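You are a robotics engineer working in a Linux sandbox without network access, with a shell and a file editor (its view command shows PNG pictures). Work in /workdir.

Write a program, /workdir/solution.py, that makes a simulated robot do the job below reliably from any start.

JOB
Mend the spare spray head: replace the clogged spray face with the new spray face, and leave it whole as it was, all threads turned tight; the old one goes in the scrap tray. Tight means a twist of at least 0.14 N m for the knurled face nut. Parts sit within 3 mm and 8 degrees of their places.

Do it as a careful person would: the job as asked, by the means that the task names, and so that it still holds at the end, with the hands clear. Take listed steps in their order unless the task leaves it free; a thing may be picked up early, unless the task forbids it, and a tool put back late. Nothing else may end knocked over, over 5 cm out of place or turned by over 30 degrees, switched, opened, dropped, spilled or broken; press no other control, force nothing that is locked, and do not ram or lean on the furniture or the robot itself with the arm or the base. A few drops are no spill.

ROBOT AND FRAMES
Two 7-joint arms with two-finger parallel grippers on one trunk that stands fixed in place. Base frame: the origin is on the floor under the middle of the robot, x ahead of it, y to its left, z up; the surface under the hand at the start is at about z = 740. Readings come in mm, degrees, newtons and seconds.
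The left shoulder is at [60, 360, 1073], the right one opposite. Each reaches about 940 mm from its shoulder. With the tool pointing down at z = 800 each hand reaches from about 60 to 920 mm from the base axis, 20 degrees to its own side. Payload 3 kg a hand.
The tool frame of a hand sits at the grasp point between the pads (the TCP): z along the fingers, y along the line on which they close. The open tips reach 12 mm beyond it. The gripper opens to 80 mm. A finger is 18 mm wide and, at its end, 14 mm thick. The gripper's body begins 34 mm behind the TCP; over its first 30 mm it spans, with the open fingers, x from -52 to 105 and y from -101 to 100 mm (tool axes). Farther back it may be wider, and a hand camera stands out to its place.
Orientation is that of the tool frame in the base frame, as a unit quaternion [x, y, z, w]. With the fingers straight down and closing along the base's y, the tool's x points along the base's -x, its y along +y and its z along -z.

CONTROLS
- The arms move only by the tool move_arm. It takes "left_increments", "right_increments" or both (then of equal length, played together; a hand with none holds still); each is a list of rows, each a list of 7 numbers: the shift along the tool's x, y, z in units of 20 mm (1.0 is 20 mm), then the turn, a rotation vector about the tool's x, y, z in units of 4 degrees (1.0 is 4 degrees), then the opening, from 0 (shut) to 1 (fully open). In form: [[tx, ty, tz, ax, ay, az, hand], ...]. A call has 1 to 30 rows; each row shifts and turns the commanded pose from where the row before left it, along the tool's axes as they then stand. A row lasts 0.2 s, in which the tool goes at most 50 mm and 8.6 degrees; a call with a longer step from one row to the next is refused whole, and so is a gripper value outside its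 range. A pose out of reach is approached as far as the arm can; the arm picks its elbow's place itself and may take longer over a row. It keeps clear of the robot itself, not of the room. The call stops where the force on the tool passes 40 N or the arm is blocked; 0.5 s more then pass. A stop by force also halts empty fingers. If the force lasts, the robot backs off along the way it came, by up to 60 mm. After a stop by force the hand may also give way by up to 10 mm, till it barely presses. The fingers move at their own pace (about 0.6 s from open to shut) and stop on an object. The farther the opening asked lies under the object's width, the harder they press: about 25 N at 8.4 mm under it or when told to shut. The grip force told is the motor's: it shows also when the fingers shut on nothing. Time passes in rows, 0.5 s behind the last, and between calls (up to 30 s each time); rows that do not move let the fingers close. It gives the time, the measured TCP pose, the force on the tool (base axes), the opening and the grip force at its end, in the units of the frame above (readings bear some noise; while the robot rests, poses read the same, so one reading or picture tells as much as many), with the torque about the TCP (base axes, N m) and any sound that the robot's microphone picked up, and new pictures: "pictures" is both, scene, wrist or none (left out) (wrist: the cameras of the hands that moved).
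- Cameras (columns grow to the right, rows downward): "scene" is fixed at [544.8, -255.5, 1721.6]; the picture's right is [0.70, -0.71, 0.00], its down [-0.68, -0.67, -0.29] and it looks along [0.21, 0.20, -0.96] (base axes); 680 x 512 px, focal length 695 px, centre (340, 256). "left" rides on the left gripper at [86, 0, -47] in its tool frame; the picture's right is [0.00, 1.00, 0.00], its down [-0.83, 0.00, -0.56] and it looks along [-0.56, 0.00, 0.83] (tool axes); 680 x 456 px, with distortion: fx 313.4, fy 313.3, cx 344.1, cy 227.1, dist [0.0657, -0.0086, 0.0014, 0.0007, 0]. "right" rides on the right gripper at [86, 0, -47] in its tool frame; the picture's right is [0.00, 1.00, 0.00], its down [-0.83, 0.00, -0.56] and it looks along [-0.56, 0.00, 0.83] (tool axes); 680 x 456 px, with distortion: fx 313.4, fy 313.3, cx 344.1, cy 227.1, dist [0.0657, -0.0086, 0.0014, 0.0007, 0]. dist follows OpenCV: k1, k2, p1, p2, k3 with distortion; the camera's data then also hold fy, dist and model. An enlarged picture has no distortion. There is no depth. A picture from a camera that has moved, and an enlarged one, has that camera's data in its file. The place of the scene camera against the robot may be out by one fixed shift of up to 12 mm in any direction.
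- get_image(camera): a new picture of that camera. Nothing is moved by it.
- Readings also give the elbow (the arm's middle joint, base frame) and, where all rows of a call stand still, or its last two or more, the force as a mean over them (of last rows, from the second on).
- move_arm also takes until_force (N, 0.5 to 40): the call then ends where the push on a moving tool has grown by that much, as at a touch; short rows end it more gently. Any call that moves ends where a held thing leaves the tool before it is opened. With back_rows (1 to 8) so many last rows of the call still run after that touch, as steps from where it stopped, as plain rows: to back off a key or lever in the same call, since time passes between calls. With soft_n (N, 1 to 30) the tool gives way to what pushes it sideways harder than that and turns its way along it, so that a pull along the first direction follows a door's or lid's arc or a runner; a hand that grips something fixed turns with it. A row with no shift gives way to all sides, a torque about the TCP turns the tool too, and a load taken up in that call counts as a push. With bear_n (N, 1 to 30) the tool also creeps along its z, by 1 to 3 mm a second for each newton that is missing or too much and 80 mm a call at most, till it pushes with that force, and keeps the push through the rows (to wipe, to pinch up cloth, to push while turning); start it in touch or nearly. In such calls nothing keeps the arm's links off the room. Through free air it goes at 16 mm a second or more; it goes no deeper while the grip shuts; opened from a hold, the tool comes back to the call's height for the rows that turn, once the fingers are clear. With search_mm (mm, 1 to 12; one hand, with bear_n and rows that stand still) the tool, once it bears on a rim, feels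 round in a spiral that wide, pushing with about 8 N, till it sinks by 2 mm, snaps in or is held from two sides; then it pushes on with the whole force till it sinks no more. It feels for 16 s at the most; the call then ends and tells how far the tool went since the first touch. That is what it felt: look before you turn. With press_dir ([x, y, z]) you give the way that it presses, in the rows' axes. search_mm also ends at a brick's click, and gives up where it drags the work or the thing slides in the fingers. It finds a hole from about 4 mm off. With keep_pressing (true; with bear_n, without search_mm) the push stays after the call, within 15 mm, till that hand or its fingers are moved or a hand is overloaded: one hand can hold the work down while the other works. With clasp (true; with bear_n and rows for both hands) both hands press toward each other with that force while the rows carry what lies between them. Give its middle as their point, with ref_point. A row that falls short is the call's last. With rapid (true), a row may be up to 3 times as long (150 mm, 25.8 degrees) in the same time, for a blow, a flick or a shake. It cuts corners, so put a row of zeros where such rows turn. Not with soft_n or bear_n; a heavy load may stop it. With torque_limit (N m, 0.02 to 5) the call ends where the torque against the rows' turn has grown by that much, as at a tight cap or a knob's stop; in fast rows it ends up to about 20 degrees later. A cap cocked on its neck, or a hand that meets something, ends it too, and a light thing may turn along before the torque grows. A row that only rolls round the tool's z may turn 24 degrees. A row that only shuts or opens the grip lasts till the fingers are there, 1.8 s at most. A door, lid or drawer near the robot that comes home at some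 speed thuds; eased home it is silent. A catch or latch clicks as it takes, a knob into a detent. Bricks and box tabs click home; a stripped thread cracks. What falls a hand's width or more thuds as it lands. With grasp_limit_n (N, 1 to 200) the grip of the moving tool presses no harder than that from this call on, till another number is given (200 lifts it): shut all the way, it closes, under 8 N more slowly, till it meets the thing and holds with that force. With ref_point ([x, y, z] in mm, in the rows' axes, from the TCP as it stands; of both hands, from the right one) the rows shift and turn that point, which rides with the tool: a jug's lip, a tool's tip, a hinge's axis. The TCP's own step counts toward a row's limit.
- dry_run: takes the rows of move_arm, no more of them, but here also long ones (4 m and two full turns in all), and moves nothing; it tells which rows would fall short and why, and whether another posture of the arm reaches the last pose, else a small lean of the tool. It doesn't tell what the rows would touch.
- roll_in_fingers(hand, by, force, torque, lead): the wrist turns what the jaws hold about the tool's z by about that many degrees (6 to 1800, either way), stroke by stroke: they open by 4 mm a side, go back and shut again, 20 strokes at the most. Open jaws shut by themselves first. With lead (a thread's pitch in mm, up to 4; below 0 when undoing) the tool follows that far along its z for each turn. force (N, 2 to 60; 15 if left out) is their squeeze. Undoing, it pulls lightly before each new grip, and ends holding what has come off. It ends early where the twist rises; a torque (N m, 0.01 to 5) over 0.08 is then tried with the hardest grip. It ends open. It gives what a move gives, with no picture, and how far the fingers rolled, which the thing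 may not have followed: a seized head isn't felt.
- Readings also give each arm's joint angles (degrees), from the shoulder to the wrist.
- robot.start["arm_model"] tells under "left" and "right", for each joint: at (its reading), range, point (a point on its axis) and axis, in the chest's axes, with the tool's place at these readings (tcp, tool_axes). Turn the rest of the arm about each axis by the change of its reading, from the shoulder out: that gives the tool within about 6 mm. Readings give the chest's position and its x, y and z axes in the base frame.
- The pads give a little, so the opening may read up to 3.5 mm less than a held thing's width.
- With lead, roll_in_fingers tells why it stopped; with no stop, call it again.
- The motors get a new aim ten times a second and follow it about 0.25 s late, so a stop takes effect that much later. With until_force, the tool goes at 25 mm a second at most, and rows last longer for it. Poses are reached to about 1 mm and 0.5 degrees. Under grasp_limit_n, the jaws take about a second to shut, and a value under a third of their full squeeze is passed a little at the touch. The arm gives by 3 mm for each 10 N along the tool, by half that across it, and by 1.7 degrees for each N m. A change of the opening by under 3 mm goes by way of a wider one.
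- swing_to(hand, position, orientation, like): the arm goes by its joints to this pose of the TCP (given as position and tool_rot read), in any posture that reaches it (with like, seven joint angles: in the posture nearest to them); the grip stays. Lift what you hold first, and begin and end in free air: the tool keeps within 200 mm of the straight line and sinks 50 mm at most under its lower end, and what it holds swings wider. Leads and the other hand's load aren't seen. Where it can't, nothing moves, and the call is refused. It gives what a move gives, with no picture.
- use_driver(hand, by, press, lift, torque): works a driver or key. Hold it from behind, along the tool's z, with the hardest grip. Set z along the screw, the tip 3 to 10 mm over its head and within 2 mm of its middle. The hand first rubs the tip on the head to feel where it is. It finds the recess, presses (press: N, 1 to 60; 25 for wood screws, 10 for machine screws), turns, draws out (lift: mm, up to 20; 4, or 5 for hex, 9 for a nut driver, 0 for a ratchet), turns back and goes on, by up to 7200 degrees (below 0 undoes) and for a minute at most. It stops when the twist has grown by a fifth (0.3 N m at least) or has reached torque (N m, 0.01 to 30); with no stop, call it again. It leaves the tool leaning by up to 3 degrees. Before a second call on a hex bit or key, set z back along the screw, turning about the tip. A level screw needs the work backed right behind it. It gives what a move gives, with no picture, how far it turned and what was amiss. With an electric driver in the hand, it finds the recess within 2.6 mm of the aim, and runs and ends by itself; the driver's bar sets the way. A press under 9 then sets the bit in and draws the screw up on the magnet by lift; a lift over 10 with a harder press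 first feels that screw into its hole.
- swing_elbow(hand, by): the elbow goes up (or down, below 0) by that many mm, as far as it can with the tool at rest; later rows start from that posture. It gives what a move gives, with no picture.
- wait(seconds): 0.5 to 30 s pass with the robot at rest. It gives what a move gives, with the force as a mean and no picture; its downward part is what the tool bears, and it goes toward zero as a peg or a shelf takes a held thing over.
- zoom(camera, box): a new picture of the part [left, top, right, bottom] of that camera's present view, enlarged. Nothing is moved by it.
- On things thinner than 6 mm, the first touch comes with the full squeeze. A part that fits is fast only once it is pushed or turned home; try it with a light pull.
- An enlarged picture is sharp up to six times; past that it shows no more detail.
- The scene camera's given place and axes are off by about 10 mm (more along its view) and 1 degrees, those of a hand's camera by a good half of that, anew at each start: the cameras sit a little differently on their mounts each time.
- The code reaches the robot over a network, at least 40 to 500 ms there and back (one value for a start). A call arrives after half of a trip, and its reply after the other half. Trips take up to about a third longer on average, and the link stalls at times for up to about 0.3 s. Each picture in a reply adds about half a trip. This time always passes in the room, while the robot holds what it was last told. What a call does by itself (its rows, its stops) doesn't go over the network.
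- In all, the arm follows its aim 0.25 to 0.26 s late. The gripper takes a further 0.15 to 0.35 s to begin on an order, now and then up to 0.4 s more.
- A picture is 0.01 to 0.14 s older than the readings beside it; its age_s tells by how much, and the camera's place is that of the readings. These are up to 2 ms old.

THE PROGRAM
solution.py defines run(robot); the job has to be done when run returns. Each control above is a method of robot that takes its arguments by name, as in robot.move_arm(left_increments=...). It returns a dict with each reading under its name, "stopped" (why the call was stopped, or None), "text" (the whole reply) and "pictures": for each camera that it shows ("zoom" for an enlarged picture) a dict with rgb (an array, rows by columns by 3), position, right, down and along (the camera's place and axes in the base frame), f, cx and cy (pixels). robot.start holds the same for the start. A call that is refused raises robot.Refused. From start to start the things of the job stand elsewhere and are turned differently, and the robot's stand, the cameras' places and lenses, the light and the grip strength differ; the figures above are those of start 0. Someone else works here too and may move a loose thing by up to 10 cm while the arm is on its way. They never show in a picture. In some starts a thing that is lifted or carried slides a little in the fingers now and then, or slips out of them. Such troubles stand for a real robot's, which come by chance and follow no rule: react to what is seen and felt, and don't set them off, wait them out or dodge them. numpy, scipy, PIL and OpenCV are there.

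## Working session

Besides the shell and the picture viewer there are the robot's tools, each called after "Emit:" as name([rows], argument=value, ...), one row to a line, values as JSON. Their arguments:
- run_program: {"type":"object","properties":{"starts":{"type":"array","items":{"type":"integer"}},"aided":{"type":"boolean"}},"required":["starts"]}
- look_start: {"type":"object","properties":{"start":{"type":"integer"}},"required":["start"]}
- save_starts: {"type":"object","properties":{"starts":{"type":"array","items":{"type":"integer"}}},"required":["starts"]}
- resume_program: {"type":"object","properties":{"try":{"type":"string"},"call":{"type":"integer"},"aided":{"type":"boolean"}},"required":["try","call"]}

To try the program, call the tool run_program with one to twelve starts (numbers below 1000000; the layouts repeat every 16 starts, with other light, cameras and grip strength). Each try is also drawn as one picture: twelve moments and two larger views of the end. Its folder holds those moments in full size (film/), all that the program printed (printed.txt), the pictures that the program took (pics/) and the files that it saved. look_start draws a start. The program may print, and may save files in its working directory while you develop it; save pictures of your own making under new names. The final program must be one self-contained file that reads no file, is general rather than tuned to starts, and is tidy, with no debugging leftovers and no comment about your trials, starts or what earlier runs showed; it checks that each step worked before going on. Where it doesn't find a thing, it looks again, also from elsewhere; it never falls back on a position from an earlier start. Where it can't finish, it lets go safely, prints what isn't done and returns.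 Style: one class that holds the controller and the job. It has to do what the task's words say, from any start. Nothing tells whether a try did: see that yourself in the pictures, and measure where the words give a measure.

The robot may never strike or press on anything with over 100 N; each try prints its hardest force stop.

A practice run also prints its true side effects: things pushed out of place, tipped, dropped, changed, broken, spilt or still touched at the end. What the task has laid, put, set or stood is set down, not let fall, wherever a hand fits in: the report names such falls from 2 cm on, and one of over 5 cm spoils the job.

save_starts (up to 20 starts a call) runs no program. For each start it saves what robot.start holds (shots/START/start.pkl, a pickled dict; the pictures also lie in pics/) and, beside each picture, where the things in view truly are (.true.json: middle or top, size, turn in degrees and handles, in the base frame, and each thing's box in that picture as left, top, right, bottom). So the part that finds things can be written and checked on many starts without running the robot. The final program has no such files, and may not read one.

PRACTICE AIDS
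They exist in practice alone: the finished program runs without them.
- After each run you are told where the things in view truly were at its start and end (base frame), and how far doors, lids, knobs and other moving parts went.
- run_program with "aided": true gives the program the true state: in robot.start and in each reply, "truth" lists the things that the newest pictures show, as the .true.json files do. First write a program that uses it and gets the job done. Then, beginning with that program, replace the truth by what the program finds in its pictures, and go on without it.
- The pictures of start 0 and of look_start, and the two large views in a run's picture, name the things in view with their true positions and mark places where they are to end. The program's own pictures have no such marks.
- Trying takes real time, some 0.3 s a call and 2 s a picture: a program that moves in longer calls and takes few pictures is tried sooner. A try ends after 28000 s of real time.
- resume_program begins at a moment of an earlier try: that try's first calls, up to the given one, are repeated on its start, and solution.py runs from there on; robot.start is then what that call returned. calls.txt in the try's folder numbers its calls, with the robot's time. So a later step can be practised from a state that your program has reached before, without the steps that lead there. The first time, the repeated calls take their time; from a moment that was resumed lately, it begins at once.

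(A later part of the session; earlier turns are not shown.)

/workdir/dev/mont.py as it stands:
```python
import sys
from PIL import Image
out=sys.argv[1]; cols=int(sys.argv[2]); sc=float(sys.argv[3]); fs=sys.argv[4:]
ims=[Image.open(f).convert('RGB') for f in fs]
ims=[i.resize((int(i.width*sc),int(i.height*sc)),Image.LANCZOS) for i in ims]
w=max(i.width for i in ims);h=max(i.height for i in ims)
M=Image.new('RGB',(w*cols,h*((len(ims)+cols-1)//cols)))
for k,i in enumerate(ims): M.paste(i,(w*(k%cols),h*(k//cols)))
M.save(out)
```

```bash
cd /workdir; cat > dev/base.py <<'EOF'
import numpy as np, cv2, time, pickle
from scipy.spatial.transform import Rotation as Rot
from PIL import Image

def down(yaw=0.0):
    return Rot.from_euler('z', yaw, degrees=True) * Rot.from_quat([0,1,0,0])
SH={'left':np.array([60,360.]),'right':np.array([60,-360.])}
class C:
    def __init__(s, robot, hand='left'):
        s.r=robot; s.last=robot.start; s.h=hand; s.opens={h:min(1,max(0,robot.start[h+'_opening']/80)) for h in SH}; s.n=0
    def pose(s):
        return np.array(s.last[s.h+'_position']), Rot.from_quat(s.last[s.h+'_tool_rot'])
    def show(s,tag,*names):
        p,R=s.pose(); L=s.last; h=s.h
        e=(R*down().inv()).as_euler('xyz',degrees=True)
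        keys=('time','left','right','chest')
        ex=' | '.join(l[:110] for l in L['text'].split('\n') if not l.startswith(keys))
        tr=' '.join(f"{t['name'][:9]}{[int(x) for x in t['centre']]}y{t['yaw']:.0f}t{t.get('tilt')}" for t in L.get('truth',[]) if 'centre' in t and any(k in t['name'] for k in names))
        F=L.get(h+'_mean force',L[h+'_contact_force'])
        print(f"{tag} t{L['time']:.0f} p{p[0]:.1f},{p[1]:.1f},{p[2]:.1f} e{e[0]:.1f},{e[1]:.1f},{e[2]:.0f} F{F[0]:.1f},{F[1]:.1f},{F[2]:.1f} Tz{L[h+'_torque'][2]} o{L[h+'_opening']} g{L[h+'_grasp_force']} j3,7={L[h+'_joint angles'][2]:.0f},{L[h+'_joint angles'][6]:.0f} {ex} {tr}")
    def call(s,name,**k):
        r=getattr(s.r,name)(**k)
        if s.h+'_position' in r: s.last=r
        return r
    def rows(s,rows,**k):
        k.setdefault('pictures','none')
        rows=[[float(x) for x in r] for r in rows]
        while rows:
            r=s.call('move_arm',**{s.h+'_increments':rows[:30]},**k); rows=rows[30:]
            if r['stopped']: break
        return r
    def go(s,p=None,R=None,op=None,step=40,ang=8,hold=0,**k):
        p0,R0=s.pose()
        p=p0 if p is None else np.array(p,float); R=R0 if R is None else R
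        if op is not None: s.opens[s.h]=op/80
        o=s.opens[s.h]
        rv=(R0.inv()*R).as_rotvec(degrees=True)
        n=int(max(1,np.ceil(np.linalg.norm(p-p0)/step),np.ceil(np.linalg.norm(rv)/ang)))
        rows=[];Rc=R0
        for i in range(n):
            rows.append([*(Rc.inv().apply((p-p0)/n)/20),*(rv/n/4),o])
            Rc=Rc*Rot.from_rotvec(rv/n,degrees=True)
        rows+=[[0]*6+[o]]*hold
        return s.rows(rows,**k)
    def dz(s,d,step=2,hold=0,**k):
        n=int(np.ceil(abs(d)/step)); o=s.opens[s.h]
        return s.rows([[0,0,-d/n/20,0,0,0,o]]*n+[[0]*6+[o]]*hold,**k)
    def grip(s,op,**k):
        s.opens[s.h]=op/80
        return s.rows([[0]*6+[op/80]],**k)
    def roll(s,deg,dz=0,step=24,hold=0,**k):
        n=int(np.ceil(abs(deg)/step)); o=s.opens[s.h]
        return s.rows([[0,0,-dz/n/20,0,0,deg/n/4,o]]*n+[[0]*6+[o]]*hold,**k)
    def to(s,p=None,R=None,op=None,tol=0.5,**k):
        s.go(p,R,op,**k); E=[]
        for i in range(6):
            p1,R1=s.pose(); e=np.array(p)-p1; E.append(round(float(np.linalg.norm(e)),1))
            if np.linalg.norm(e)<tol or s.last['stopped']: break
            s.go(p1+0.7*e,R)
        print('   settle',E)
    def proj(s,pic,P):
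        d=np.array(P,float)-pic['position']; z=d@pic['along']
        return np.array([pic['cx']+pic['f']*(d@pic['right'])/z, pic['cy']+pic['f']*(d@pic['down'])/z])
    def cam(s):
        p,R=s.pose()
        return dict(position=p+R.apply([86,0,-47]),right=R.apply([0,1,0]),down=R.apply([-.827,0,-.562]),along=R.apply([-.562,0,.827]),f=313.4,cx=344.1,cy=227.1)
    def zoomat(s,P,mm,name):
        pic=s.cam(); u,v=s.proj(pic,P); H,W=456,680
        half=min(227,max(38,mm*313/((np.array(P)-pic['position'])@pic['along'])))
        hw=half*W/H
        u=min(max(u,hw),W-hw); v=min(max(v,half),H-half)
        z=s.r.zoom(camera=s.h,box=[int(u-hw),int(v-half),int(u+hw),int(v+half)])
        Image.fromarray(z['pictures']['zoom']['rgb']).save(name+'.png')
        pickle.dump(dict(pic=z['pictures']['zoom'],p=s.pose()[0],q=s.pose()[1].as_quat(),hand=s.h,truth=z.get('truth')),open(name+'.pkl','wb'))
        return z
    def where(s,name):
        return np.array([t for t in s.last['truth'] if name in t['name']][0]['centre'])
EOF
cat dev/base.py > solution.py; cat >> solution.py <<'EOF'

def run(robot):
    c=C(robot,'right')
    c.go([450,-480,1050]); c.h='left'
    H=np.array([610,-49,0.]); Z=lambda z:H+[0,0,z]
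    F=np.array([731,-86,752.])
    k=0
    for yaw,z,tl in [(0,960,0),(0,900,0),(60,900,0),(-60,900,0),(-130,900,0),(-130,960,0),(-60,930,20),(0,930,-20)]:
        R=down(yaw)*Rot.from_euler('y',tl,degrees=True)
        c.go(Z(z),R,op=80); c.zoomat(Z(834),42,f'cal{k}'); k+=1
    c.go(Z(890),down(-100),op=40); c.roll(100); c.show('wound')
    R0=c.pose()[1]; yaw0=(R0*down().inv()).as_euler('xyz',degrees=True)[2]
    c.to(Z(848),down(yaw0),step=15); c.show('at nut')
    z=848
    for i in range(14):
        c.grip(0,grasp_limit_n=20); c.show('grip')
        c.roll(-240,dz=0.67); c.show('rolled','nut','valve'); z+=0.67
        if i>=6:
            c.dz(3,hold=3); c.show('pull','nut','valve')
            if c.last['left_mean force'][2]>-2.5:
                c.dz(12,hold=2); c.show('pull more','nut'); break
            c.dz(-3)
        c.grip(34); c.roll(240); c.go(Z(z),down(yaw0)); c.show('back','nut')
    c.go(Z(890),down(0)); c.zoomat(Z(880),45,'nut_held')
    c.zoomat(Z(834),45,'stud')
    P=np.array([480,40,0.])
    c.go(P+[0,0,890]); c.go(P+[0,0,766]); c.show('low','nut')
    c.dz(-16,until_force=3); c.show('touch','nut')
    c.grip(45); c.show('open','nut')
    c.go(P+[0,0,810],op=80); c.zoomat(P+[0,0,750],40,'nut_parked'); c.show('above','nut')
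    c.go(P+[0,0,890]); c.go(Z(890)); c.zoomat(Z(834),42,'head_nonut')
    c.to(Z(828),down(0),step=15); c.grip(0,grasp_limit_n=20); c.show('ring grip','ring')
    c.dz(6,step=1,hold=2); c.show('pull','ring','valve')
    c.dz(60,step=10); c.show('up','ring','clog'); c.zoomat(c.pose()[0],60,'ring_held')
    Q=np.array([480,140,0.])
    c.go(Q+[0,0,894]); c.go(Q+[0,0,770]); c.dz(-16,until_force=3); c.show('touch','ring')
    c.grip(80); c.go(Q+[0,0,820]); c.zoomat(Q+[0,0,760],50,'ring_parked'); c.show('above','ring')
    c.go(Q+[0,0,890]); c.go(Z(890)); c.zoomat(Z(830),42,'head_face')
    c.to(Z(830.5),down(0),op=66,step=15); c.zoomat(Z(830),45,'face_pre'); c.grip(0,grasp_limit_n=15); c.show('face grip','clog')
    c.dz(6,step=1,hold=2); c.show('pull','clog','valve')
    c.dz(50,step=10); c.show('up','clog'); c.zoomat(c.pose()[0],45,'old_held'); c.zoomat(Z(825),42,'bare')
EOF
```

```text
(no output)
```

Emit:
run_program(starts=[1], aided=true)

```text
start 1: the program ran to its end; ended at 185 s after 121 calls; force stops 0; side effects: sh clogged is still touched; picture: runs/006_start1/film.png
truly, at the start (base frame, mm): spare spray valve middle [613.0, -89.0, 791.0], turned -86.0 degrees; new spray face middle [731.0, -86.0, 746.0], turned -29.0 degrees; bumper ring middle [610.0, -49.0, 820.0], turned -86.0 degrees; knurled face nut middle [610.0, -49.0, 840.0], turned -86.0 degrees; clogged spray face middle [610.0, -49.0, 824.0], turned -86.0 degrees; scrap top [752.0, -329.0, 744.0], turned -106.0 degrees; scrap tray middle [752.0, -329.0, 756.0], turned -106.0 degrees; spare parts pan middle [705.0, 150.0, 747.0], turned -90.0 degrees
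truly, at the end (base frame, mm): spare spray valve middle [613.0, -88.0, 791.0], turned -86.0 degrees; new spray face middle [731.0, -86.0, 746.0], turned -29.0 degrees; bumper ring middle [546.0, 41.0, 754.0], turned -84.0 degrees; knurled face nut middle [479.0, 40.0, 750.0], turned 105.0 degrees; clogged spray face middle [610.0, -48.0, 880.0], turned -86.0 degrees; scrap top [752.0, -329.0, 744.0], turned -106.0 degrees; spare parts pan middle [705.0, 150.0, 747.0], turned -90.0 degrees; scrap tray middle [752.0, -329.0, 756.0], turned -106.0 degrees; spray head leaflet middle [963.0, -121.0, 873.0], turned -85.0 degrees
led f[610, -48, 846]y-94t0
pull t116 p610.2,-48.6,853.5 e0.3,0.1,40 F4.8,-0.8,-5.5 Tz0.0 o21.5 g19.3 j3,7=2,78  spare spr[613, -88, 791]y-86t0 knurled f[610, -48, 846]y-94t0
back t122 p609.2,-49.3,855.3 e-0.2,-0.2,159 F-0.9,-0.1,-1.2 Tz0.02 o34.3 g0.2 j3,7=45,-141  knurled f[610, -48, 846]y-94t0
grip t124 p609.5,-48.4,855.0 e-0.3,-0.1,160 F0.3,1.8,0.4 Tz0.02 o21.0 g19.4 j3,7=44,-141  
rolled t126 p610.3,-48.1,856.2 e-0.0,-0.1,40 F1.6,-1.0,0.3 Tz-0.02 o21.0 g19.2 j3,7=3,78  spare spr[613, -88, 791]y-86t0 knurled f[610, -48, 847]y145t0
pull t128 p609.9,-48.3,858.6 e0.0,0.0,40 F2.6,0.4,-1.6 Tz0.01 o21.0 g19.4 j3,7=3,78  spare spr[613, -88, 791]y-86t0 knurled f[609, -49, 850]y145t0
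pull more t130 p609.9,-49.4,871.0 e0.0,0.0,40 F-0.3,0.2,-0.5 Tz-0.02 o21.0 g19.6 j3,7=3,78  knurled f[609, -50, 862]y145t0
low t136 p479.7,39.3,765.9 e0.0,0.2,0 F-0.1,-0.5,-1.0 Tz0.04 o21.0 g19.7 j3,7=8,45  knurled f[479, 39, 757]y105t0
touch t138 p480.1,39.7,759.2 e0.0,0.2,0 F0.6,-0.4,-0.2 Tz0.04 o21.0 g19.0 j3,7=8,45 stopped in row 6 (left hand): the force on the tool changed by as much as was asked; the commanded pose now li knurled f[479, 40, 751]y105t0
open t139 p480.1,39.7,759.2 e0.0,0.2,0 F-0.0,0.2,0.2 Tz-0.01 o45.3 g0.1 j3,7=8,45  knurled f[479, 40, 750]y105t0
above t140 p480.5,40.5,809.9 e0.0,0.2,0 F-0.2,0.2,0.0 Tz-0.01 o79.9 g0.1 j3,7=10,44  knurled f[479, 40, 750]y105t0
   settle [1.0, 1.0, 0.5, 1.0, 0.6, 0.9]
ring grip t153 p610.3,-48.5,827.7 e0.3,0.1,0 F-0.0,0.3,-0.1 Tz-0.02 o58.8 g19.9 j3,7=9,42  bumper ri[610, -48, 820]y-86t0
pull t155 p610.5,-49.0,833.6 e0.3,0.1,0 F0.0,0.1,-0.2 Tz-0.03 o58.8 g20.0 j3,7=9,42 heard: pop spare spr[613, -88, 791]y-86t0 bumper ri[610, -49, 821]y-86t0
up t157 p610.7,-48.6,893.4 e0.3,0.1,0 F-0.2,0.1,-0.3 Tz0.0 o58.8 g19.5 j3,7=10,41  bumper ri[610, -49, 881]y-86t0 clogged s[610, -49, 824]y-86t0
touch t163 p480.7,139.3,754.1 e0.0,0.0,0 F-1.0,-0.8,0.6 Tz0.02 o0.2 g14.6 j3,7=5,35  bumper ri[546, 41, 754]y-84t0
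above t166 p479.5,140.0,820.4 e0.0,0.0,0 F-0.7,0.0,-0.2 Tz0.02 o80.1 g0.1 j3,7=8,32  bumper ri[546, 41, 754]y-84t0
   settle [1.5, 0.7, 0.8, 0.6, 0.6, 0.7]
face grip t180 p609.6,-49.2,829.9 e0.5,-0.3,-0 F0.0,0.2,0.0 Tz0.02 o47.5 g14.1 j3,7=9,42  clogged s[610, -49, 824]y-86t0
pull t182 p609.6,-49.2,836.3 e0.3,-0.2,-0 F-0.1,-0.1,-0.1 Tz-0.02 o47.5 g13.5 j3,7=9,42  spare spr[613, -88, 791]y-86t0 clogged s[610, -49, 830]y-86t0
up t184 p609.2,-48.2,886.1 e0.3,-0.3,0 F0.4,0.4,-1.1 Tz0.01 o47.5 g13.6 j3,7=10,42  clogged s[610, -48, 880]y-86t0
```

```bash
cd /workdir; cd runs/006*; cut -c1-220 printed.txt; python3 ../../dev/mont.py /tmp/a.png 3 0.66 cal0.png cal6.png nut_held.png nut_parked.png head_nonut.png ring_held.png ring_parked.png head_face.png face_pre.png old_held.png bare.png
```

```text
wound t28 p609.9,-49.2,890.1 e-0.1,0.3,160 F1.0,0.3,0.2 Tz-0.02 o39.9 g0.0 j3,7=46,-142  
   settle [0.6, 0.5]
at nut t31 p610.2,-49.4,847.9 e0.2,-0.2,160 F0.5,-0.6,0.8 Tz-0.01 o39.9 g0.0 j3,7=43,-142  
grip t32 p610.2,-48.7,847.9 e0.3,-0.2,160 F0.2,0.8,0.2 Tz0.0 o21.8 g19.4 j3,7=43,-142  
rolled t35 p610.5,-48.4,849.0 e0.0,0.1,40 F0.0,2.9,0.6 Tz0.0 o21.2 g18.8 j3,7=2,77  spare spr[613, -89, 791]y-86t0 knurled f[610, -49, 841]y147t0
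back t40 p609.4,-49.0,849.1 e0.2,-0.2,160 F0.9,-0.1,0.8 Tz0.01 o34.4 g0.0 j3,7=44,-141  knurled f[610, -49, 841]y147t0
grip t41 p609.7,-48.5,848.8 e0.0,-0.2,160 F-0.0,0.1,0.2 Tz-0.01 o21.3 g18.8 j3,7=44,-141  
rolled t44 p610.7,-48.4,849.4 e-0.0,-0.1,40 F2.5,0.3,0.2 Tz0.03 o21.2 g18.9 j3,7=2,78  spare spr[613, -89, 791]y-86t0 knurled f[610, -49, 842]y27t0
back t49 p610.0,-49.1,849.6 e-0.3,-0.3,160 F-1.3,0.1,0.5 Tz0.0 o34.0 g0.0 j3,7=44,-141  knurled f[610, -49, 842]y27t0
grip t50 p610.1,-48.8,849.5 e-0.3,-0.3,160 F0.2,0.0,0.1 Tz0.0 o21.1 g19.1 j3,7=44,-141  
rolled t53 p610.4,-48.8,850.3 e0.1,0.3,40 F0.2,-0.4,0.4 Tz0.0 o21.1 g19.0 j3,7=2,78  spare spr[613, -89, 791]y-86t0 knurled f[610, -49, 842]y-93t0
back t58 p609.8,-49.6,849.7 e0.5,-0.3,160 F-0.4,-0.5,-1.0 Tz-0.01 o34.4 g0.0 j3,7=44,-141  knurled f[610, -49, 842]y-94t0
grip t59 p610.2,-48.7,849.8 e0.3,-0.3,160 F0.2,0.7,0.3 Tz0.04 o21.0 g19.5 j3,7=44,-141  
rolled t62 p610.3,-48.6,850.5 e-0.1,0.1,41 F-1.8,3.6,-0.1 Tz0.05 o20.9 g19.4 j3,7=2,78  spare spr[613, -88, 791]y-86t0 knurled f[610, -49, 843]y146t0
back t67 p610.6,-48.4,851.2 e-0.2,0.2,160 F0.3,-0.2,-0.2 Tz0.05 o34.0 g0.1 j3,7=44,-140  knurled f[610, -49, 843]y146t0
grip t68 p610.3,-48.8,850.4 e-0.2,0.2,160 F0.1,-0.4,0.4 Tz0.06 o21.1 g19.7 j3,7=44,-140  
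rolled t71 p610.0,-48.5,851.4 e-0.0,-0.1,40 F-3.2,-2.3,0.2 Tz0.02 o21.1 g19.7 j3,7=2,78  spare spr[613, -88, 791]y-86t0 knurled f[610, -49, 844]y26t0
back t76 p610.9,-48.5,851.4 e-0.0,0.2,160 F0.1,0.0,0.1 Tz-0.01 o34.0 g0.0 j3,7=44,-140  knurled f[610, -49, 844]y26t0
grip t77 p610.8,-48.6,852.6 e0.1,0.2,160 F-0.2,0.0,1.3 Tz0.02 o21.3 g18.6 j3,7=44,-141  
rolled t80 p609.7,-48.9,853.3 e-0.1,0.1,40 F-3.4,-1.7,1.3 Tz0.04 o21.3 g19.0 j3,7=3,78  spare spr[613, -88, 791]y-86t0 knurled f[610, -48, 844]y-94t0
back t85 p610.6,-48.2,850.9 e-0.1,-0.1,160 F-0.2,0.7,0.2 Tz-0.02 o34.2 g0.0 j3,7=44,-141  knurled f[610, -49, 844]y-94t0
grip t86 p610.5,-48.5,851.0 e-0.1,-0.1,160 F-0.9,-0.4,0.3 Tz0.01 o21.1 g19.5 j3,7=44,-141  
rolled t89 p610.1,-48.6,851.6 e-0.1,0.1,41 F-3.1,-2.0,-1.6 Tz0.05 o21.0 g19.3 j3,7=3,78  spare spr[613, -88, 791]y-86t0 knurled f[610, -48, 845]y146t0
pull t91 p610.1,-48.6,851.6 e-0.0,0.3,40 F-1.5,-3.3,-5.7 Tz0.02 o21.0 g19.4 j3,7=3,78  spare spr[613, -88, 791]y-86t0 knurled f[610, -48, 845]y146t0
back t97 p610.2,-48.4,851.9 e-0.0,0.2,160 F0.2,-0.4,-0.4 Tz0.02 o34.2 g0.0 j3,7=43,-141  knurled f[610, -48, 845]y146t0
grip t99 p610.2,-48.6,851.2 e-0.2,-0.0,160 F-0.2,0.0,0.1 Tz0.04 o21.3 g19.2 j3,7=43,-141  
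rolled t101 p610.1,-48.7,852.1 e-0.0,-0.1,40 F-1.7,-2.1,-0.3 Tz0.01 o21.2 g19.4 j3,7=2,78  spare spr[613, -88, 791]y-86t0 knurled f[610, -48, 846]y26t0
pull t103 p610.1,-48.7,852.1 e-0.0,-0.1,40 F1.8,-2.4,-6.3 Tz0.01 o21.2 g20.0 j3,7=2,78  spare spr[613, -88, 791]y-86t0 knurled f[610, -48, 846]y26t0
back t110 p610.0,-48.7,852.7 e-0.3,-0.3,160 F0.2,0.1,0.6 Tz-0.03 o34.4 g0.0 j3,7=44,-141  knurled f[610, -48, 846]y26t0
grip t112 p610.1,-48.6,852.9 e-0.3,-0.3,160 F0.0,0.4,-0.1 Tz0.01 o21.5 g19.6 j3,7=44,-141  
rolled t114 p610.2,-48.6,853.5 e0.1,0.1,40 F2.2,0.3,-0.1 Tz0.0 o21.5 g19.6 j3,7=2,78  spare spr[613, -88, 791]y-86t0 knurled f[610, -48, 846]y-94t0
pull t116 p610.2,-48.6,853.5 e0.3,0.1,40 F4.8,-0.8,-5.5 Tz0.0 o21.5 g19.3 j3,7=2,78  spare spr[613, -88, 791]y-86t0 knurled f[610, -48, 846]y-94t0
back t122 p609.2,-49.3,855.3 e-0.2,-0.2,159 F-0.9,-0.1,-1.2 Tz0.02 o34.3 g0.2 j3,7=45,-141  knurled f[610, -48, 846]y-94t0
grip t124 p609.5,-48.4,855.0 e-0.3,-0.1,160 F0.3,1.8,0.4 Tz0.02 o21.0 g19.4 j3,7=44,-141  
rolled t126 p610.3,-48.1,856.2 e-0.0,-0.1,40 F1.6,-1.0,0.3 Tz-0.02 o21.0 g19.2 j3,7=3,78  spare spr[613, -88, 791]y-86t0 knurled f[610, -48, 847]y145t0
pull t128 p609.9,-48.3,858.6 e0.0,0.0,40 F2.6,0.4,-1.6 Tz0.01 o21.0 g19.4 j3,7=3,78  spare spr[613, -88, 791]y-86t0 knurled f[609, -49, 850]y145t0
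pull more t130 p609.9,-49.4,871.0 e0.0,0.0,40 F-0.3,0.2,-0.5 Tz-0.02 o21.0 g19.6 j3,7=3,78  knurled f[609, -50, 862]y145t0
low t136 p479.7,39.3,765.9 e0.0,0.2,0 F-0.1,-0.5,-1.0 Tz0.04 o21.0 g19.7 j3,7=8,45  knurled f[479, 39, 757]y105t0
touch t138 p480.1,39.7,759.2 e0.0,0.2,0 F0.6,-0.4,-0.2 Tz0.04 o21.0 g19.0 j3,7=8,45 stopped in row 6 (left hand): the force on the tool changed by as much as was asked; the commanded pose now li knurled f[479, 40, 751]y1
open t139 p480.1,39.7,759.2 e0.0,0.2,0 F-0.0,0.2,0.2 Tz-0.01 o45.3 g0.1 j3,7=8,45  knurled f[479, 40, 750]y105t0
above t140 p480.5,40.5,809.9 e0.0,0.2,0 F-0.2,0.2,0.0 Tz-0.01 o79.9 g0.1 j3,7=10,44  knurled f[479, 40, 750]y105t0
   settle [1.0, 1.0, 0.5, 1.0, 0.6, 0.9]
ring grip t153 p610.3,-48.5,827.7 e0.3,0.1,0 F-0.0,0.3,-0.1 Tz-0.02 o58.8 g19.9 j3,7=9,42  bumper ri[610, -48, 820]y-86t0
pull t155 p610.5,-49.0,833.6 e0.3,0.1,0 F0.0,0.1,-0.2 Tz-0.03 o58.8 g20.0 j3,7=9,42 heard: pop spare spr[613, -88, 791]y-86t0 bumper ri[610, -49, 821]y-86t0
up t157 p610.7,-48.6,893.4 e0.3,0.1,0 F-0.2,0.1,-0.3 Tz0.0 o58.8 g19.5 j3,7=10,41  bumper ri[610, -49, 881]y-86t0 clogged s[610, -49, 824]y-86t0
touch t163 p480.7,139.3,754.1 e0.0,0.0,0 F-1.0,-0.8,0.6 Tz0.02 o0.2 g14.6 j3,7=5,35  bumper ri[546, 41, 754]y-84t0
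above t166 p479.5,140.0,820.4 e0.0,0.0,0 F-0.7,0.0,-0.2 Tz0.02 o80.1 g0.1 j3,7=8,32  bumper ri[546, 41, 754]y-84t0
   settle [1.5, 0.7, 0.8, 0.6, 0.6, 0.7]
face grip t180 p609.6,-49.2,829.9 e0.5,-0.3,-0 F0.0,0.2,0.0 Tz0.02 o47.5 g14.1 j3,7=9,42  clogged s[610, -49, 824]y-86t0
pull t182 p609.6,-49.2,836.3 e0.3,-0.2,-0 F-0.1,-0.1,-0.1 Tz-0.02 o47.5 g13.5 j3,7=9,42  spare spr[613, -88, 791]y-86t0 clogged s[610, -49, 830]y-86t0
up t184 p609.2,-48.2,886.1 e0.3,-0.3,0 F0.4,0.4,-1.1 Tz0.01 o47.5 g13.6 j3,7=10,42  clogged s[610, -48, 880]y-86t0
```

View /tmp/a.png

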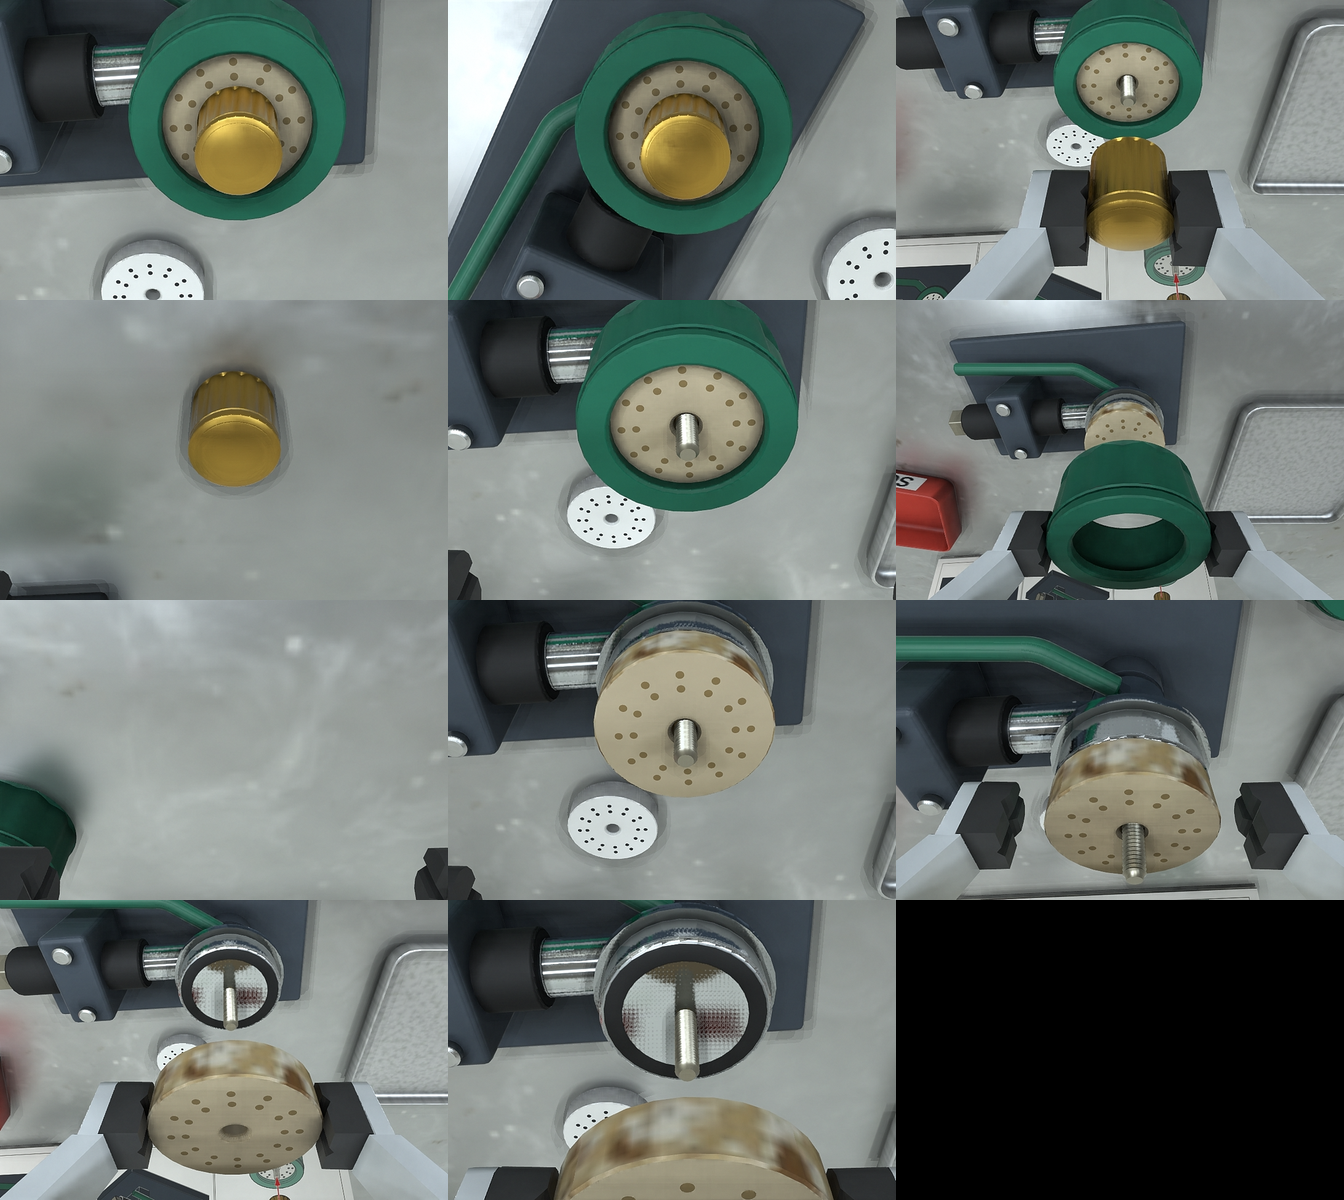

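```bash
cd /workdir; cat dev/base.py > solution.py; cat >> solution.py <<'EOF'

def run(robot):
    c=C(robot,'left'); c.opens['left']=0
    c.show('start','clog','ring','nut','valve')
    H=np.array([610,-48.5,0.]); Z=lambda z:H+[0,0,z]
    for off in ([0,0,0],[1.5,0,0],[0,2.5,0]):
        c.to(Z(858)+off,down(0),tol=0.6); c.show('hover %s'%off,'clog')
        c.dz(-31,step=3,until_force=6,hold=3); c.show('down','clog','valve')
        c.dz(30,step=6)
    c.go(Z(890)); S=np.array([470,-100,0.])
    c.go(S+[0,0,890]); c.show('carry'); c.go(S+[0,0,760]); c.dz(-12,until_force=3); c.show('touch','clog'); c.grip(70); c.go(S+[0,0,820]); c.zoomat(S+[0,0,752],40,'old_table'); c.go(S+[0,0,900])
    F=np.array([731,-86,0.])
    c.go(Z(900)); c.go(Z(900),down(90)); c.go(F+[0,0,900],down(170)); c.show('over new','new')
    c.go(F+[0,0,830]); c.zoomat(F+[0,0,752],40,'new_table')
    c.to(F+[0,0,754],down(170),tol=0.8); c.grip(0,grasp_limit_n=25); c.show('grip','new','leaf')
    c.dz(12); c.zoomat(c.pose()[0],35,'new_held0')
    c.go(F+[0,0,880]); c.show('up','new'); c.go(Z(880),down(90)); c.show('carry','new'); c.go(Z(880),down(0)); c.show('over','new'); c.zoomat(c.pose()[0],35,'new_held')
    c.to(Z(860),down(0),tol=0.6); c.show('hover','new')
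    c.dz(-32,step=3,until_force=6,hold=3); c.show('down','new','valve')
    c.grip(70); c.go(Z(890),op=80); c.show('placed','new'); c.zoomat(Z(830),42,'head_new')
    robot.get_image(camera='scene'); c.call('wait',seconds=0.5)
    Q=c.where('ring'); c.go(Q*[1,1,0]+[0,0,890]); c.go(Q+[0,0,70]); c.zoomat(Q,50,'ring_parked')
    c.to(Q+[0,0,5],down(0),tol=0.8); c.grip(0,grasp_limit_n=40); c.show('ring grip','ring')
    c.go(Q*[1,1,0]+[0,0,875]); c.show('up','ring'); c.go(Z(875)); c.show('over','ring'); c.zoomat(c.pose()[0],50,'ring_held')
    c.to(Z(854)+[1.5,0,0],down(0),tol=0.6); c.show('hover','ring')
    c.dz(-32,step=3,until_force=6,hold=3); c.show('down','ring','valve','new')
    for i in range(6):
        c.dz(-1.5,hold=3); c.show('push','ring','valve')
        if c.last['left_mean force'][2]>28: break
    c.grip(80); c.go(Z(890)); c.show('placed','ring'); c.zoomat(Z(834),42,'head_ring')
    N=c.where('nut'); c.go(N*[1,1,0]+[0,0,890],op=45); c.to(N*[1,1,0]+[0,0,758],down(0),tol=0.6); c.grip(0,grasp_limit_n=20); c.show('nut grip','nut')
    c.go(N*[1,1,0]+[0,0,875]); c.show('up','nut'); c.go(Z(875)); c.show('over','nut'); c.zoomat(c.pose()[0],30,'nut_held')
    c.go(Z(875),down(40)); c.to(Z(864),down(40),tol=0.5); c.show('hover','nut')
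    c.dz(-14,step=2,until_force=4,hold=3); c.show('down','nut','valve')
    for i in range(13):
        c.roll(240,dz=-0.67,torque_limit=0.1,hold=3); c.show('rolled','nut','valve')
        if c.last['stopped']: break
        p=c.pose()[0]
        c.grip(34); c.roll(-240); c.go(Z(p[2]),down(40)); c.grip(0); c.show('regrip','nut')
EOF
```

```text
(no output)
```

Emit:
resume_program(try="006_start1", call=121, aided=true)

```text
start 1: the program ran to its end; ended at 425 s after 132 calls; force stops 1, the hardest at 40 N; side effects: sh valve is still touched; sh bumper is still touched; picture: runs/007_start1/film.png
truly, at the start (base frame, mm): spare spray valve middle [613.0, -89.0, 791.0], turned -86.0 degrees; new spray face middle [731.0, -86.0, 746.0], turned -29.0 degrees; bumper ring middle [610.0, -49.0, 820.0], turned -86.0 degrees; knurled face nut middle [610.0, -49.0, 840.0], turned -86.0 degrees; clogged spray face middle [610.0, -49.0, 824.0], turned -86.0 degrees; scrap top [752.0, -329.0, 744.0], turned -106.0 degrees; scrap tray middle [752.0, -329.0, 756.0], turned -106.0 degrees; spare parts pan middle [705.0, 150.0, 747.0], turned -90.0 degrees
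truly, at the end (base frame, mm): spare spray valve middle [614.0, -87.0, 791.0], turned -86.0 degrees; new spray face middle [731.0, -86.0, 746.0], turned -29.0 degrees; bumper ring middle [610.0, -47.0, 844.0], turned 169.0 degrees; knurled face nut middle [487.0, -55.0, 750.0], turned 105.0 degrees; clogged spray face middle [611.0, -47.0, 824.0], turned -60.0 degrees; scrap top [752.0, -329.0, 744.0], turned -106.0 degrees; spare parts pan middle [705.0, 150.0, 747.0], turned -90.0 degrees; scrap tray middle [752.0, -329.0, 756.0], turned -106.0 degrees; spray head leaflet middle [963.0, -121.0, 873.0], turned -85.0 degrees
.1,0.0,39 F2.1,-1.6,1.2 Tz-0.02 o5.5 g24.8 j3,7=-80,41 stops so far: 1, the hardest at 40 N knurled f[487, -55, 750]y105t0
rolled t333 p609.5,-48.2,851.3 e0.0,-0.1,159 F0.3,0.7,0.3 Tz-0.03 o5.5 g25.3 j3,7=-68,-197 stops so far: 1, the hardest at 40 N spare spr[613, -88, 791]y-86t0 knurled f[487, -55, 750]y105t0
regrip t344 p609.7,-48.7,849.4 e0.1,0.1,39 F0.1,-0.1,0.9 Tz-0.02 o5.5 g25.0 j3,7=-79,41 stops so far: 1, the hardest at 40 N knurled f[487, -55, 750]y105t0
rolled t349 p610.6,-47.9,850.6 e-0.1,-0.0,159 F2.2,1.6,0.1 Tz0.01 o5.1 g25.3 j3,7=-69,-197 stops so far: 1, the hardest at 40 N spare spr[613, -88, 791]y-86t0 knurled f[487, -55, 750]y105t0
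regrip t360 p610.1,-48.1,848.3 e0.1,-0.0,40 F0.9,-0.6,1.8 Tz0.02 o5.5 g25.0 j3,7=-80,41 stops so far: 1, the hardest at 40 N knurled f[487, -55, 750]y105t0
rolled t364 p610.1,-47.7,848.1 e-0.1,-0.0,159 F0.0,3.0,0.3 Tz-0.01 o5.5 g25.2 j3,7=-68,-196 stops so far: 1, the hardest at 40 N spare spr[613, -88, 791]y-86t0 knurled f[487, -55, 750]y105t0
regrip t376 p609.6,-47.9,846.3 e0.3,0.1,40 F-1.6,2.1,2.6 Tz0.05 o5.4 g23.8 j3,7=-79,41 stops so far: 1, the hardest at 40 N knurled f[487, -55, 750]y105t0
rolled t381 p610.0,-47.3,845.7 e-0.1,-0.1,159 F-0.1,3.5,0.4 Tz0.05 o5.4 g23.7 j3,7=-69,-197 stops so far: 1, the hardest at 40 N spare spr[613, -87, 791]y-86t0 knurled f[487, -55, 750]y105t0
regrip t392 p609.9,-47.9,845.9 e0.0,0.1,40 F-2.0,1.5,3.5 Tz0.0 o5.5 g24.5 j3,7=-80,41 stops so far: 1, the hardest at 40 N knurled f[487, -55, 750]y105t0
rolled t395 p610.2,-47.1,844.1 e0.0,-0.2,159 F-2.0,4.6,2.1 Tz0.05 o5.5 g24.8 j3,7=-69,-197 stops so far: 1, the hardest at 40 N spare spr[614, -87, 791]y-86t0 knurled f[487, -55, 750]y105t0
regrip t406 p610.2,-47.9,844.1 e0.0,0.0,40 F-1.7,1.1,2.6 Tz0.04 o5.4 g25.6 j3,7=-80,41 stops so far: 1, the hardest at 40 N knurled f[487, -55, 750]y105t0
rolled t411 p610.3,-46.9,843.0 e-0.0,0.1,159 F-0.2,4.0,2.8 Tz-0.02 o5.4 g25.5 j3,7=-69,-197 stops so far: 1, the hardest at 40 N spare spr[614, -87, 791]y-86t0 knurled f[487, -55, 750]y105t0
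regrip t422 p609.5,-48.0,843.3 e0.0,0.0,40 F-3.5,1.3,3.7 Tz0.01 o5.6 g20.1 j3,7=-79,41 stops so far: 1, the hardest at 40 N knurled f[487, -55, 750]y105t0
rolled t425 p609.9,-47.1,842.7 e-0.0,-0.1,-162 F0.5,0.8,0.8 Tz0.08 o5.2 g20.3 j3,7=-71,-159 stops so far: 1, the hardest at 40 N | stopped in row 9 (left hand): the torque grew by the amount asked; the commanded pose is now the measured one spare spr[614, -87, 791]y-86t0 knurled f[487, -55, 750]y105t0
```

```bash
cd /workdir; cd runs/007*; cut -c1-260 printed.txt | head -48
```

```text
start t181 p610.0,-50.7,910.7 e0.1,0.1,0 F-0.9,-0.2,-0.2 Tz0.01 o0.0 g0.1 j3,7=11,42 2.41 times; it has an f, cx and cy of its own spare spr[613, -88, 791]y-86t0 bumper ri[507, 141, 754]y99t180 knurled f[480, 40, 750]y105t0 clogged s[610, -49, 824]y-86t0
   settle [1.0, 0.6]
hover [0, 0, 0] t183 p610.5,-48.7,857.8 e0.2,-0.2,-0 F1.3,-0.2,-0.2 Tz-0.01 o0.0 g0.1 j3,7=10,42 stops so far: 1, the hardest at 40 N clogged s[610, -49, 824]y-86t0
down t184 p610.5,-48.7,854.4 e0.2,-0.2,-0 F0.0,-0.4,-0.3 Tz0.02 o0.0 g0.1 j3,7=10,42 stops so far: 1, the hardest at 40 N | stopped in row 4 (left hand): the force on the tool changed by as much as was asked; the commanded pose now li spare spr[613, -88, 791]y
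   settle [1.3, 0.6]
hover [1.5, 0, 0] t188 p611.6,-48.1,857.6 e-0.1,0.1,-0 F-0.3,-0.5,0.3 Tz0.04 o0.0 g0.0 j3,7=10,41 stops so far: 1, the hardest at 40 N clogged s[610, -49, 824]y-86t0
down t189 p611.7,-48.2,854.2 e-0.0,0.1,-0 F-0.1,0.6,0.1 Tz0.01 o0.0 g0.1 j3,7=10,42 stops so far: 1, the hardest at 40 N | stopped in row 4 (left hand): the force on the tool changed by as much as was asked; the commanded pose now li spare spr[613, -88, 791]y-
   settle [1.5, 1.1, 0.5]
hover [0, 2.5, 0] t193 p609.5,-45.9,858.0 e-0.1,0.1,-0 F0.3,0.7,0.5 Tz0.01 o0.0 g0.0 j3,7=10,41 stops so far: 1, the hardest at 40 N clogged s[610, -49, 824]y-86t0
down t195 p609.4,-45.9,854.2 e-0.1,0.1,-0 F0.5,-0.4,0.4 Tz0.01 o0.0 g0.0 j3,7=10,41 stops so far: 1, the hardest at 40 N | stopped in row 4 (left hand): the force on the tool changed by as much as was asked; the commanded pose now li spare spr[613, -88, 791]y-
carry t199 p469.9,-100.4,889.1 e-0.1,-0.0,-0 F-0.9,0.0,0.7 Tz-0.03 o0.0 g0.0 j3,7=14,54 stops so far: 1, the hardest at 40 N 
touch t202 p470.1,-99.4,752.1 e-0.0,0.1,-0 F-0.5,-0.5,0.3 Tz-0.01 o0.0 g0.1 j3,7=10,56 stops so far: 1, the hardest at 40 N | stopped in row 6 (left hand): the force on the tool changed by as much as was asked; the commanded pose now li clogged s[610, -49, 824
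over new t214 p647.0,-58.9,899.4 e-0.2,0.0,114 F0.0,-0.2,0.2 Tz-0.03 o69.7 g0.0 j3,7=-86,118 stops so far: 1, the hardest at 40 N new spray[731, -86, 746]y-29t0
   settle [163.6, 163.7, 163.6, 163.6, 163.6, 163.6]
grip t224 p652.5,-62.0,894.7 e-0.2,-0.1,114 F0.1,0.1,-0.1 Tz0.04 o0.0 g18.6 j3,7=-93,119 stops so far: 1, the hardest at 40 N new spray[731, -86, 746]y-29t0 spray hea[963, -121, 873]y-85t0
up t227 p652.4,-61.8,906.4 e-0.2,-0.1,114 F0.0,-0.2,0.5 Tz0.0 o0.0 g18.8 j3,7=-95,119 stops so far: 1, the hardest at 40 N new spray[731, -86, 746]y-29t0
carry t228 p610.1,-49.1,880.4 e-0.1,0.2,90 F0.3,-0.8,-0.1 Tz-0.03 o0.0 g19.0 j3,7=-85,91 stops so far: 1, the hardest at 40 N new spray[731, -86, 746]y-29t0
over t232 p609.9,-49.1,880.8 e0.1,-0.1,-0 F0.6,0.0,-0.4 Tz0.0 o0.0 g18.6 j3,7=-82,2 stops so far: 1, the hardest at 40 N new spray[731, -86, 746]y-29t0
   settle [0.4]
hover t233 p609.8,-48.4,860.3 e0.1,-0.1,-0 F0.5,0.0,-0.4 Tz-0.01 o0.0 g19.4 j3,7=-81,2 stops so far: 1, the hardest at 40 N new spray[731, -86, 746]y-29t0
down t234 p610.4,-48.8,854.2 e0.1,-0.1,-0 F-0.6,-0.4,0.1 Tz0.01 o0.0 g19.5 j3,7=-80,2 stops so far: 1, the hardest at 40 N | stopped in row 4 (left hand): the force on the tool changed by as much as was asked; the commanded pose now li spare spr[613, -88, 791]
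placed t238 p610.0,-47.8,889.3 e0.1,-0.1,0 F0.2,-0.2,-0.1 Tz-0.03 o80.0 g0.0 j3,7=-82,2 stops so far: 1, the hardest at 40 N new spray[731, -86, 746]y-29t0
   settle [1.5, 0.6]
ring grip t247 p506.9,141.0,759.5 e0.1,-0.1,-0 F-0.1,0.1,0.1 Tz0.01 o58.9 g24.9 j3,7=-72,-24 stops so far: 1, the hardest at 40 N bumper ri[507, 141, 754]y99t180
up t248 p507.4,142.2,876.4 e-0.2,-0.0,-0 F1.1,0.8,-1.1 Tz-0.01 o58.9 g24.9 j3,7=-87,-22 stops so far: 1, the hardest at 40 N bumper ri[508, 142, 871]y99t180
over t250 p610.3,-48.4,873.0 e-0.1,0.1,-0 F1.2,0.4,-0.3 Tz-0.03 o58.9 g24.4 j3,7=-81,2 stops so far: 1, the hardest at 40 N bumper ri[611, -48, 868]y99t180
   settle [0.3]
hover t251 p611.7,-48.7,853.8 e-0.2,0.0,0 F1.1,0.3,0.1 Tz0.03 o58.9 g24.8 j3,7=-80,2 stops so far: 1, the hardest at 40 N bumper ri[612, -49, 848]y99t180
down t253 p611.8,-48.5,849.5 e-0.2,0.0,0 F0.6,0.2,0.5 Tz0.01 o58.9 g24.9 j3,7=-79,2 stops so far: 1, the hardest at 40 N | stopped in row 5 (left hand): the force on the tool changed by as much as was asked; the commanded pose now li spare spr[613, -88, 791]y-
push t254 p611.8,-48.5,849.4 e-0.1,0.0,0 F-0.2,0.0,2.5 Tz-0.01 o58.9 g25.4 j3,7=-79,2 stops so far: 1, the hardest at 40 N spare spr[613, -88, 791]y-86t0 bumper ri[612, -49, 844]y99t180
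push t256 p611.9,-48.6,849.4 e0.0,0.0,0 F-0.9,0.6,6.8 Tz0.04 o58.9 g24.8 j3,7=-79,2 stops so far: 1, the hardest at 40 N spare spr[613, -88, 791]y-86t0 bumper ri[612, -49, 844]y99t180
push t257 p611.9,-48.6,849.3 e-0.0,-0.1,0 F0.5,1.3,8.2 Tz-0.02 o58.9 g25.1 j3,7=-79,2 stops so far: 1, the hardest at 40 N spare spr[613, -88, 791]y-86t0 bumper ri[612, -49, 844]y99t180
push t258 p611.9,-48.7,849.3 e0.0,0.0,0 F-2.5,1.7,12.3 Tz0.0 o58.9 g24.9 j3,7=-79,2 stops so far: 1, the hardest at 40 N spare spr[613, -88, 791]y-86t0 bumper ri[612, -49, 844]y99t180
push t260 p612.0,-48.7,849.3 e-0.0,-0.1,0 F-3.5,1.6,14.5 Tz-0.01 o58.9 g25.4 j3,7=-79,2 stops so far: 1, the hardest at 40 N spare spr[613, -88, 791]y-86t0 bumper ri[613, -49, 844]y99t180
push t261 p612.1,-48.8,849.3 e-0.0,-0.1,0 F-4.1,1.8,16.1 Tz-0.01 o58.9 g25.8 j3,7=-79,2 stops so far: 1, the hardest at 40 N spare spr[613, -88, 791]y-86t0 bumper ri[613, -49, 844]y99t180
placed t265 p608.9,-49.2,880.4 e-0.2,0.0,0 F0.2,-0.7,-0.7 Tz0.03 o79.9 g0.2 j3,7=-80,2 stops so far: 1, the hardest at 40 N bumper ri[613, -49, 844]y99t180
   settle [0.7, 1.1, 0.7, 0.8, 0.6]
nut grip t274 p479.9,40.4,757.9 e0.2,-0.2,0 F-0.0,-0.2,-0.2 Tz-0.03 o0.0 g5.5 j3,7=-72,-11 stops so far: 1, the hardest at 40 N knurled f[487, -55, 750]y105t0
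up t275 p481.0,39.3,874.4 e0.2,-0.3,0 F0.9,0.4,-0.9 Tz0.03 o0.0 g4.7 j3,7=-85,-9 stops so far: 1, the hardest at 40 N knurled f[487, -55, 750]y105t0
over t276 p609.8,-46.8,876.1 e0.5,-0.0,0 F-0.1,0.2,0.9 Tz0.01 o0.0 g4.3 j3,7=-81,2 stops so far: 1, the hardest at 40 N knurled f[487, -55, 750]y105t0
   settle [0.5, 0.9, 0.9, 0.6, 0.6, 0.9]
hover t285 p610.0,-48.3,864.2 e-0.2,-0.3,40 F0.0,-0.4,-0.4 Tz0.0 o0.0 g4.8 j3,7=-81,42 stops so far: 1, the hardest at 40 N knurled f[487, -55, 750]y105t0
down t287 p610.0,-48.2,854.2 e-0.2,-0.3,40 F0.5,-0.1,0.1 Tz0.0 o0.0 g5.2 j3,7=-80,42 stops so far: 1, the hardest at 40 N | stopped in row 7 (left hand): the force on the tool changed by as much as was asked; the commanded pose now li spare spr[613, -88, 791]y
rolled t290 p609.6,-49.1,854.3 e-0.1,0.1,160 F-0.5,-0.1,3.0 Tz0.01 o0.0 g4.8 j3,7=-68,-196 stops so far: 1, the hardest at 40 N spare spr[613, -88, 791]y-86t0 knurled f[487, -55, 750]y105t0
regrip t301 p610.7,-48.3,854.3 e-0.2,0.3,40 F-0.2,-0.3,-0.1 Tz0.04 o0.0 g3.1 j3,7=-80,41 stops so far: 1, the hardest at 40 N knurled f[487, -55, 750]y105t0
rolled t304 p610.2,-48.0,854.3 e0.3,0.1,159 F-0.9,-0.5,3.3 Tz0.0 o0.0 g2.3 j3,7=-68,-197 stops so far: 1, the hardest at 40 N spare spr[613, -88, 791]y-86t0 knurled f[487, -55, 750]y105t0
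regrip t315 p610.4,-48.5,854.3 e0.1,0.3,40 F0.1,-0.0,0.5 Tz0.02 o0.0 g9.9 j3,7=-80,42 stops so far: 1, the hardest at 40 N knurled f[487, -55, 750]y105t0
rolled t318 p609.6,-47.9,854.4 e0.1,-0.1,159 F-0.8,0.3,6.2 Tz-0.04 o0.0 g10.6 j3,7=-68,-196 stops so far: 1, the hardest at 40 N spare spr[613, -88, 791]y-86t0 knurled f[487, -55, 750]y105t0
```

```bash
cd /workdir; paste <(sed -n 92,121p runs/006*/calls.txt) <(sed -n 92,121p runs/007*/calls.txt); ls runs/006*/film runs/007*/film
```

```text
92 148.1 s move_arm	92 146.4 s move_arm
93 149.2 s move_arm	93 147.4 s move_arm
94 150.2 s move_arm	94 148.3 s move_arm
95 151.0 s move_arm	95 149.1 s move_arm
96 152.9 s move_arm	96 151.0 s move_arm
97 155.1 s move_arm	97 153.2 s move_arm
98 157.0 s move_arm	98 155.0 s move_arm
99 157.2 s zoom	99 155.2 s zoom
100 159.6 s move_arm	100 157.6 s move_arm
101 161.0 s move_arm	101 159.2 s move_arm
102 163.3 s move_arm	102 160.0 s move_arm
103 164.7 s move_arm	103 161.7 s move_arm
104 165.9 s move_arm	104 162.7 s move_arm
105 166.1 s zoom	105 162.8 s zoom
106 167.5 s move_arm	106 164.2 s move_arm
107 170.1 s move_arm	107 166.1 s move_arm
108 170.2 s zoom	108 166.2 s zoom
109 172.7 s move_arm	109 167.9 s move_arm
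110 173.6 s move_arm	110 168.8 s move_arm
111 174.5 s move_arm	111 169.7 s move_arm
112 175.3 s move_arm	112 170.5 s move_arm
113 176.2 s move_arm	113 171.3 s move_arm
114 177.0 s move_arm	114 172.2 s move_arm
115 177.8 s move_arm	115 173.0 s move_arm
116 178.0 s zoom	116 173.2 s zoom
117 180.1 s move_arm	117 176.5 s move_arm
118 182.4 s move_arm	118 178.7 s move_arm
119 184.0 s move_arm	119 180.3 s move_arm
120 184.1 s zoom	120 180.5 s zoom
121 184.6 s zoom	121 180.9 s zoom
runs/006_start1/film:
00_0s.png
01_13s.png
02_32s.png
03_45s.png
04_66s.png
05_77s.png
06_96s.png
07_107s.png
08_128s.png
09_143s.png
10_170s.png
11_185s.png

runs/007_start1/film:
00_0s.png
01_27s.png
02_50s.png
03_74s.png
04_98s.png
05_122s.png
06_153s.png
07_191s.png
08_238s.png
09_280s.png
10_349s.png
11_425s.png
```

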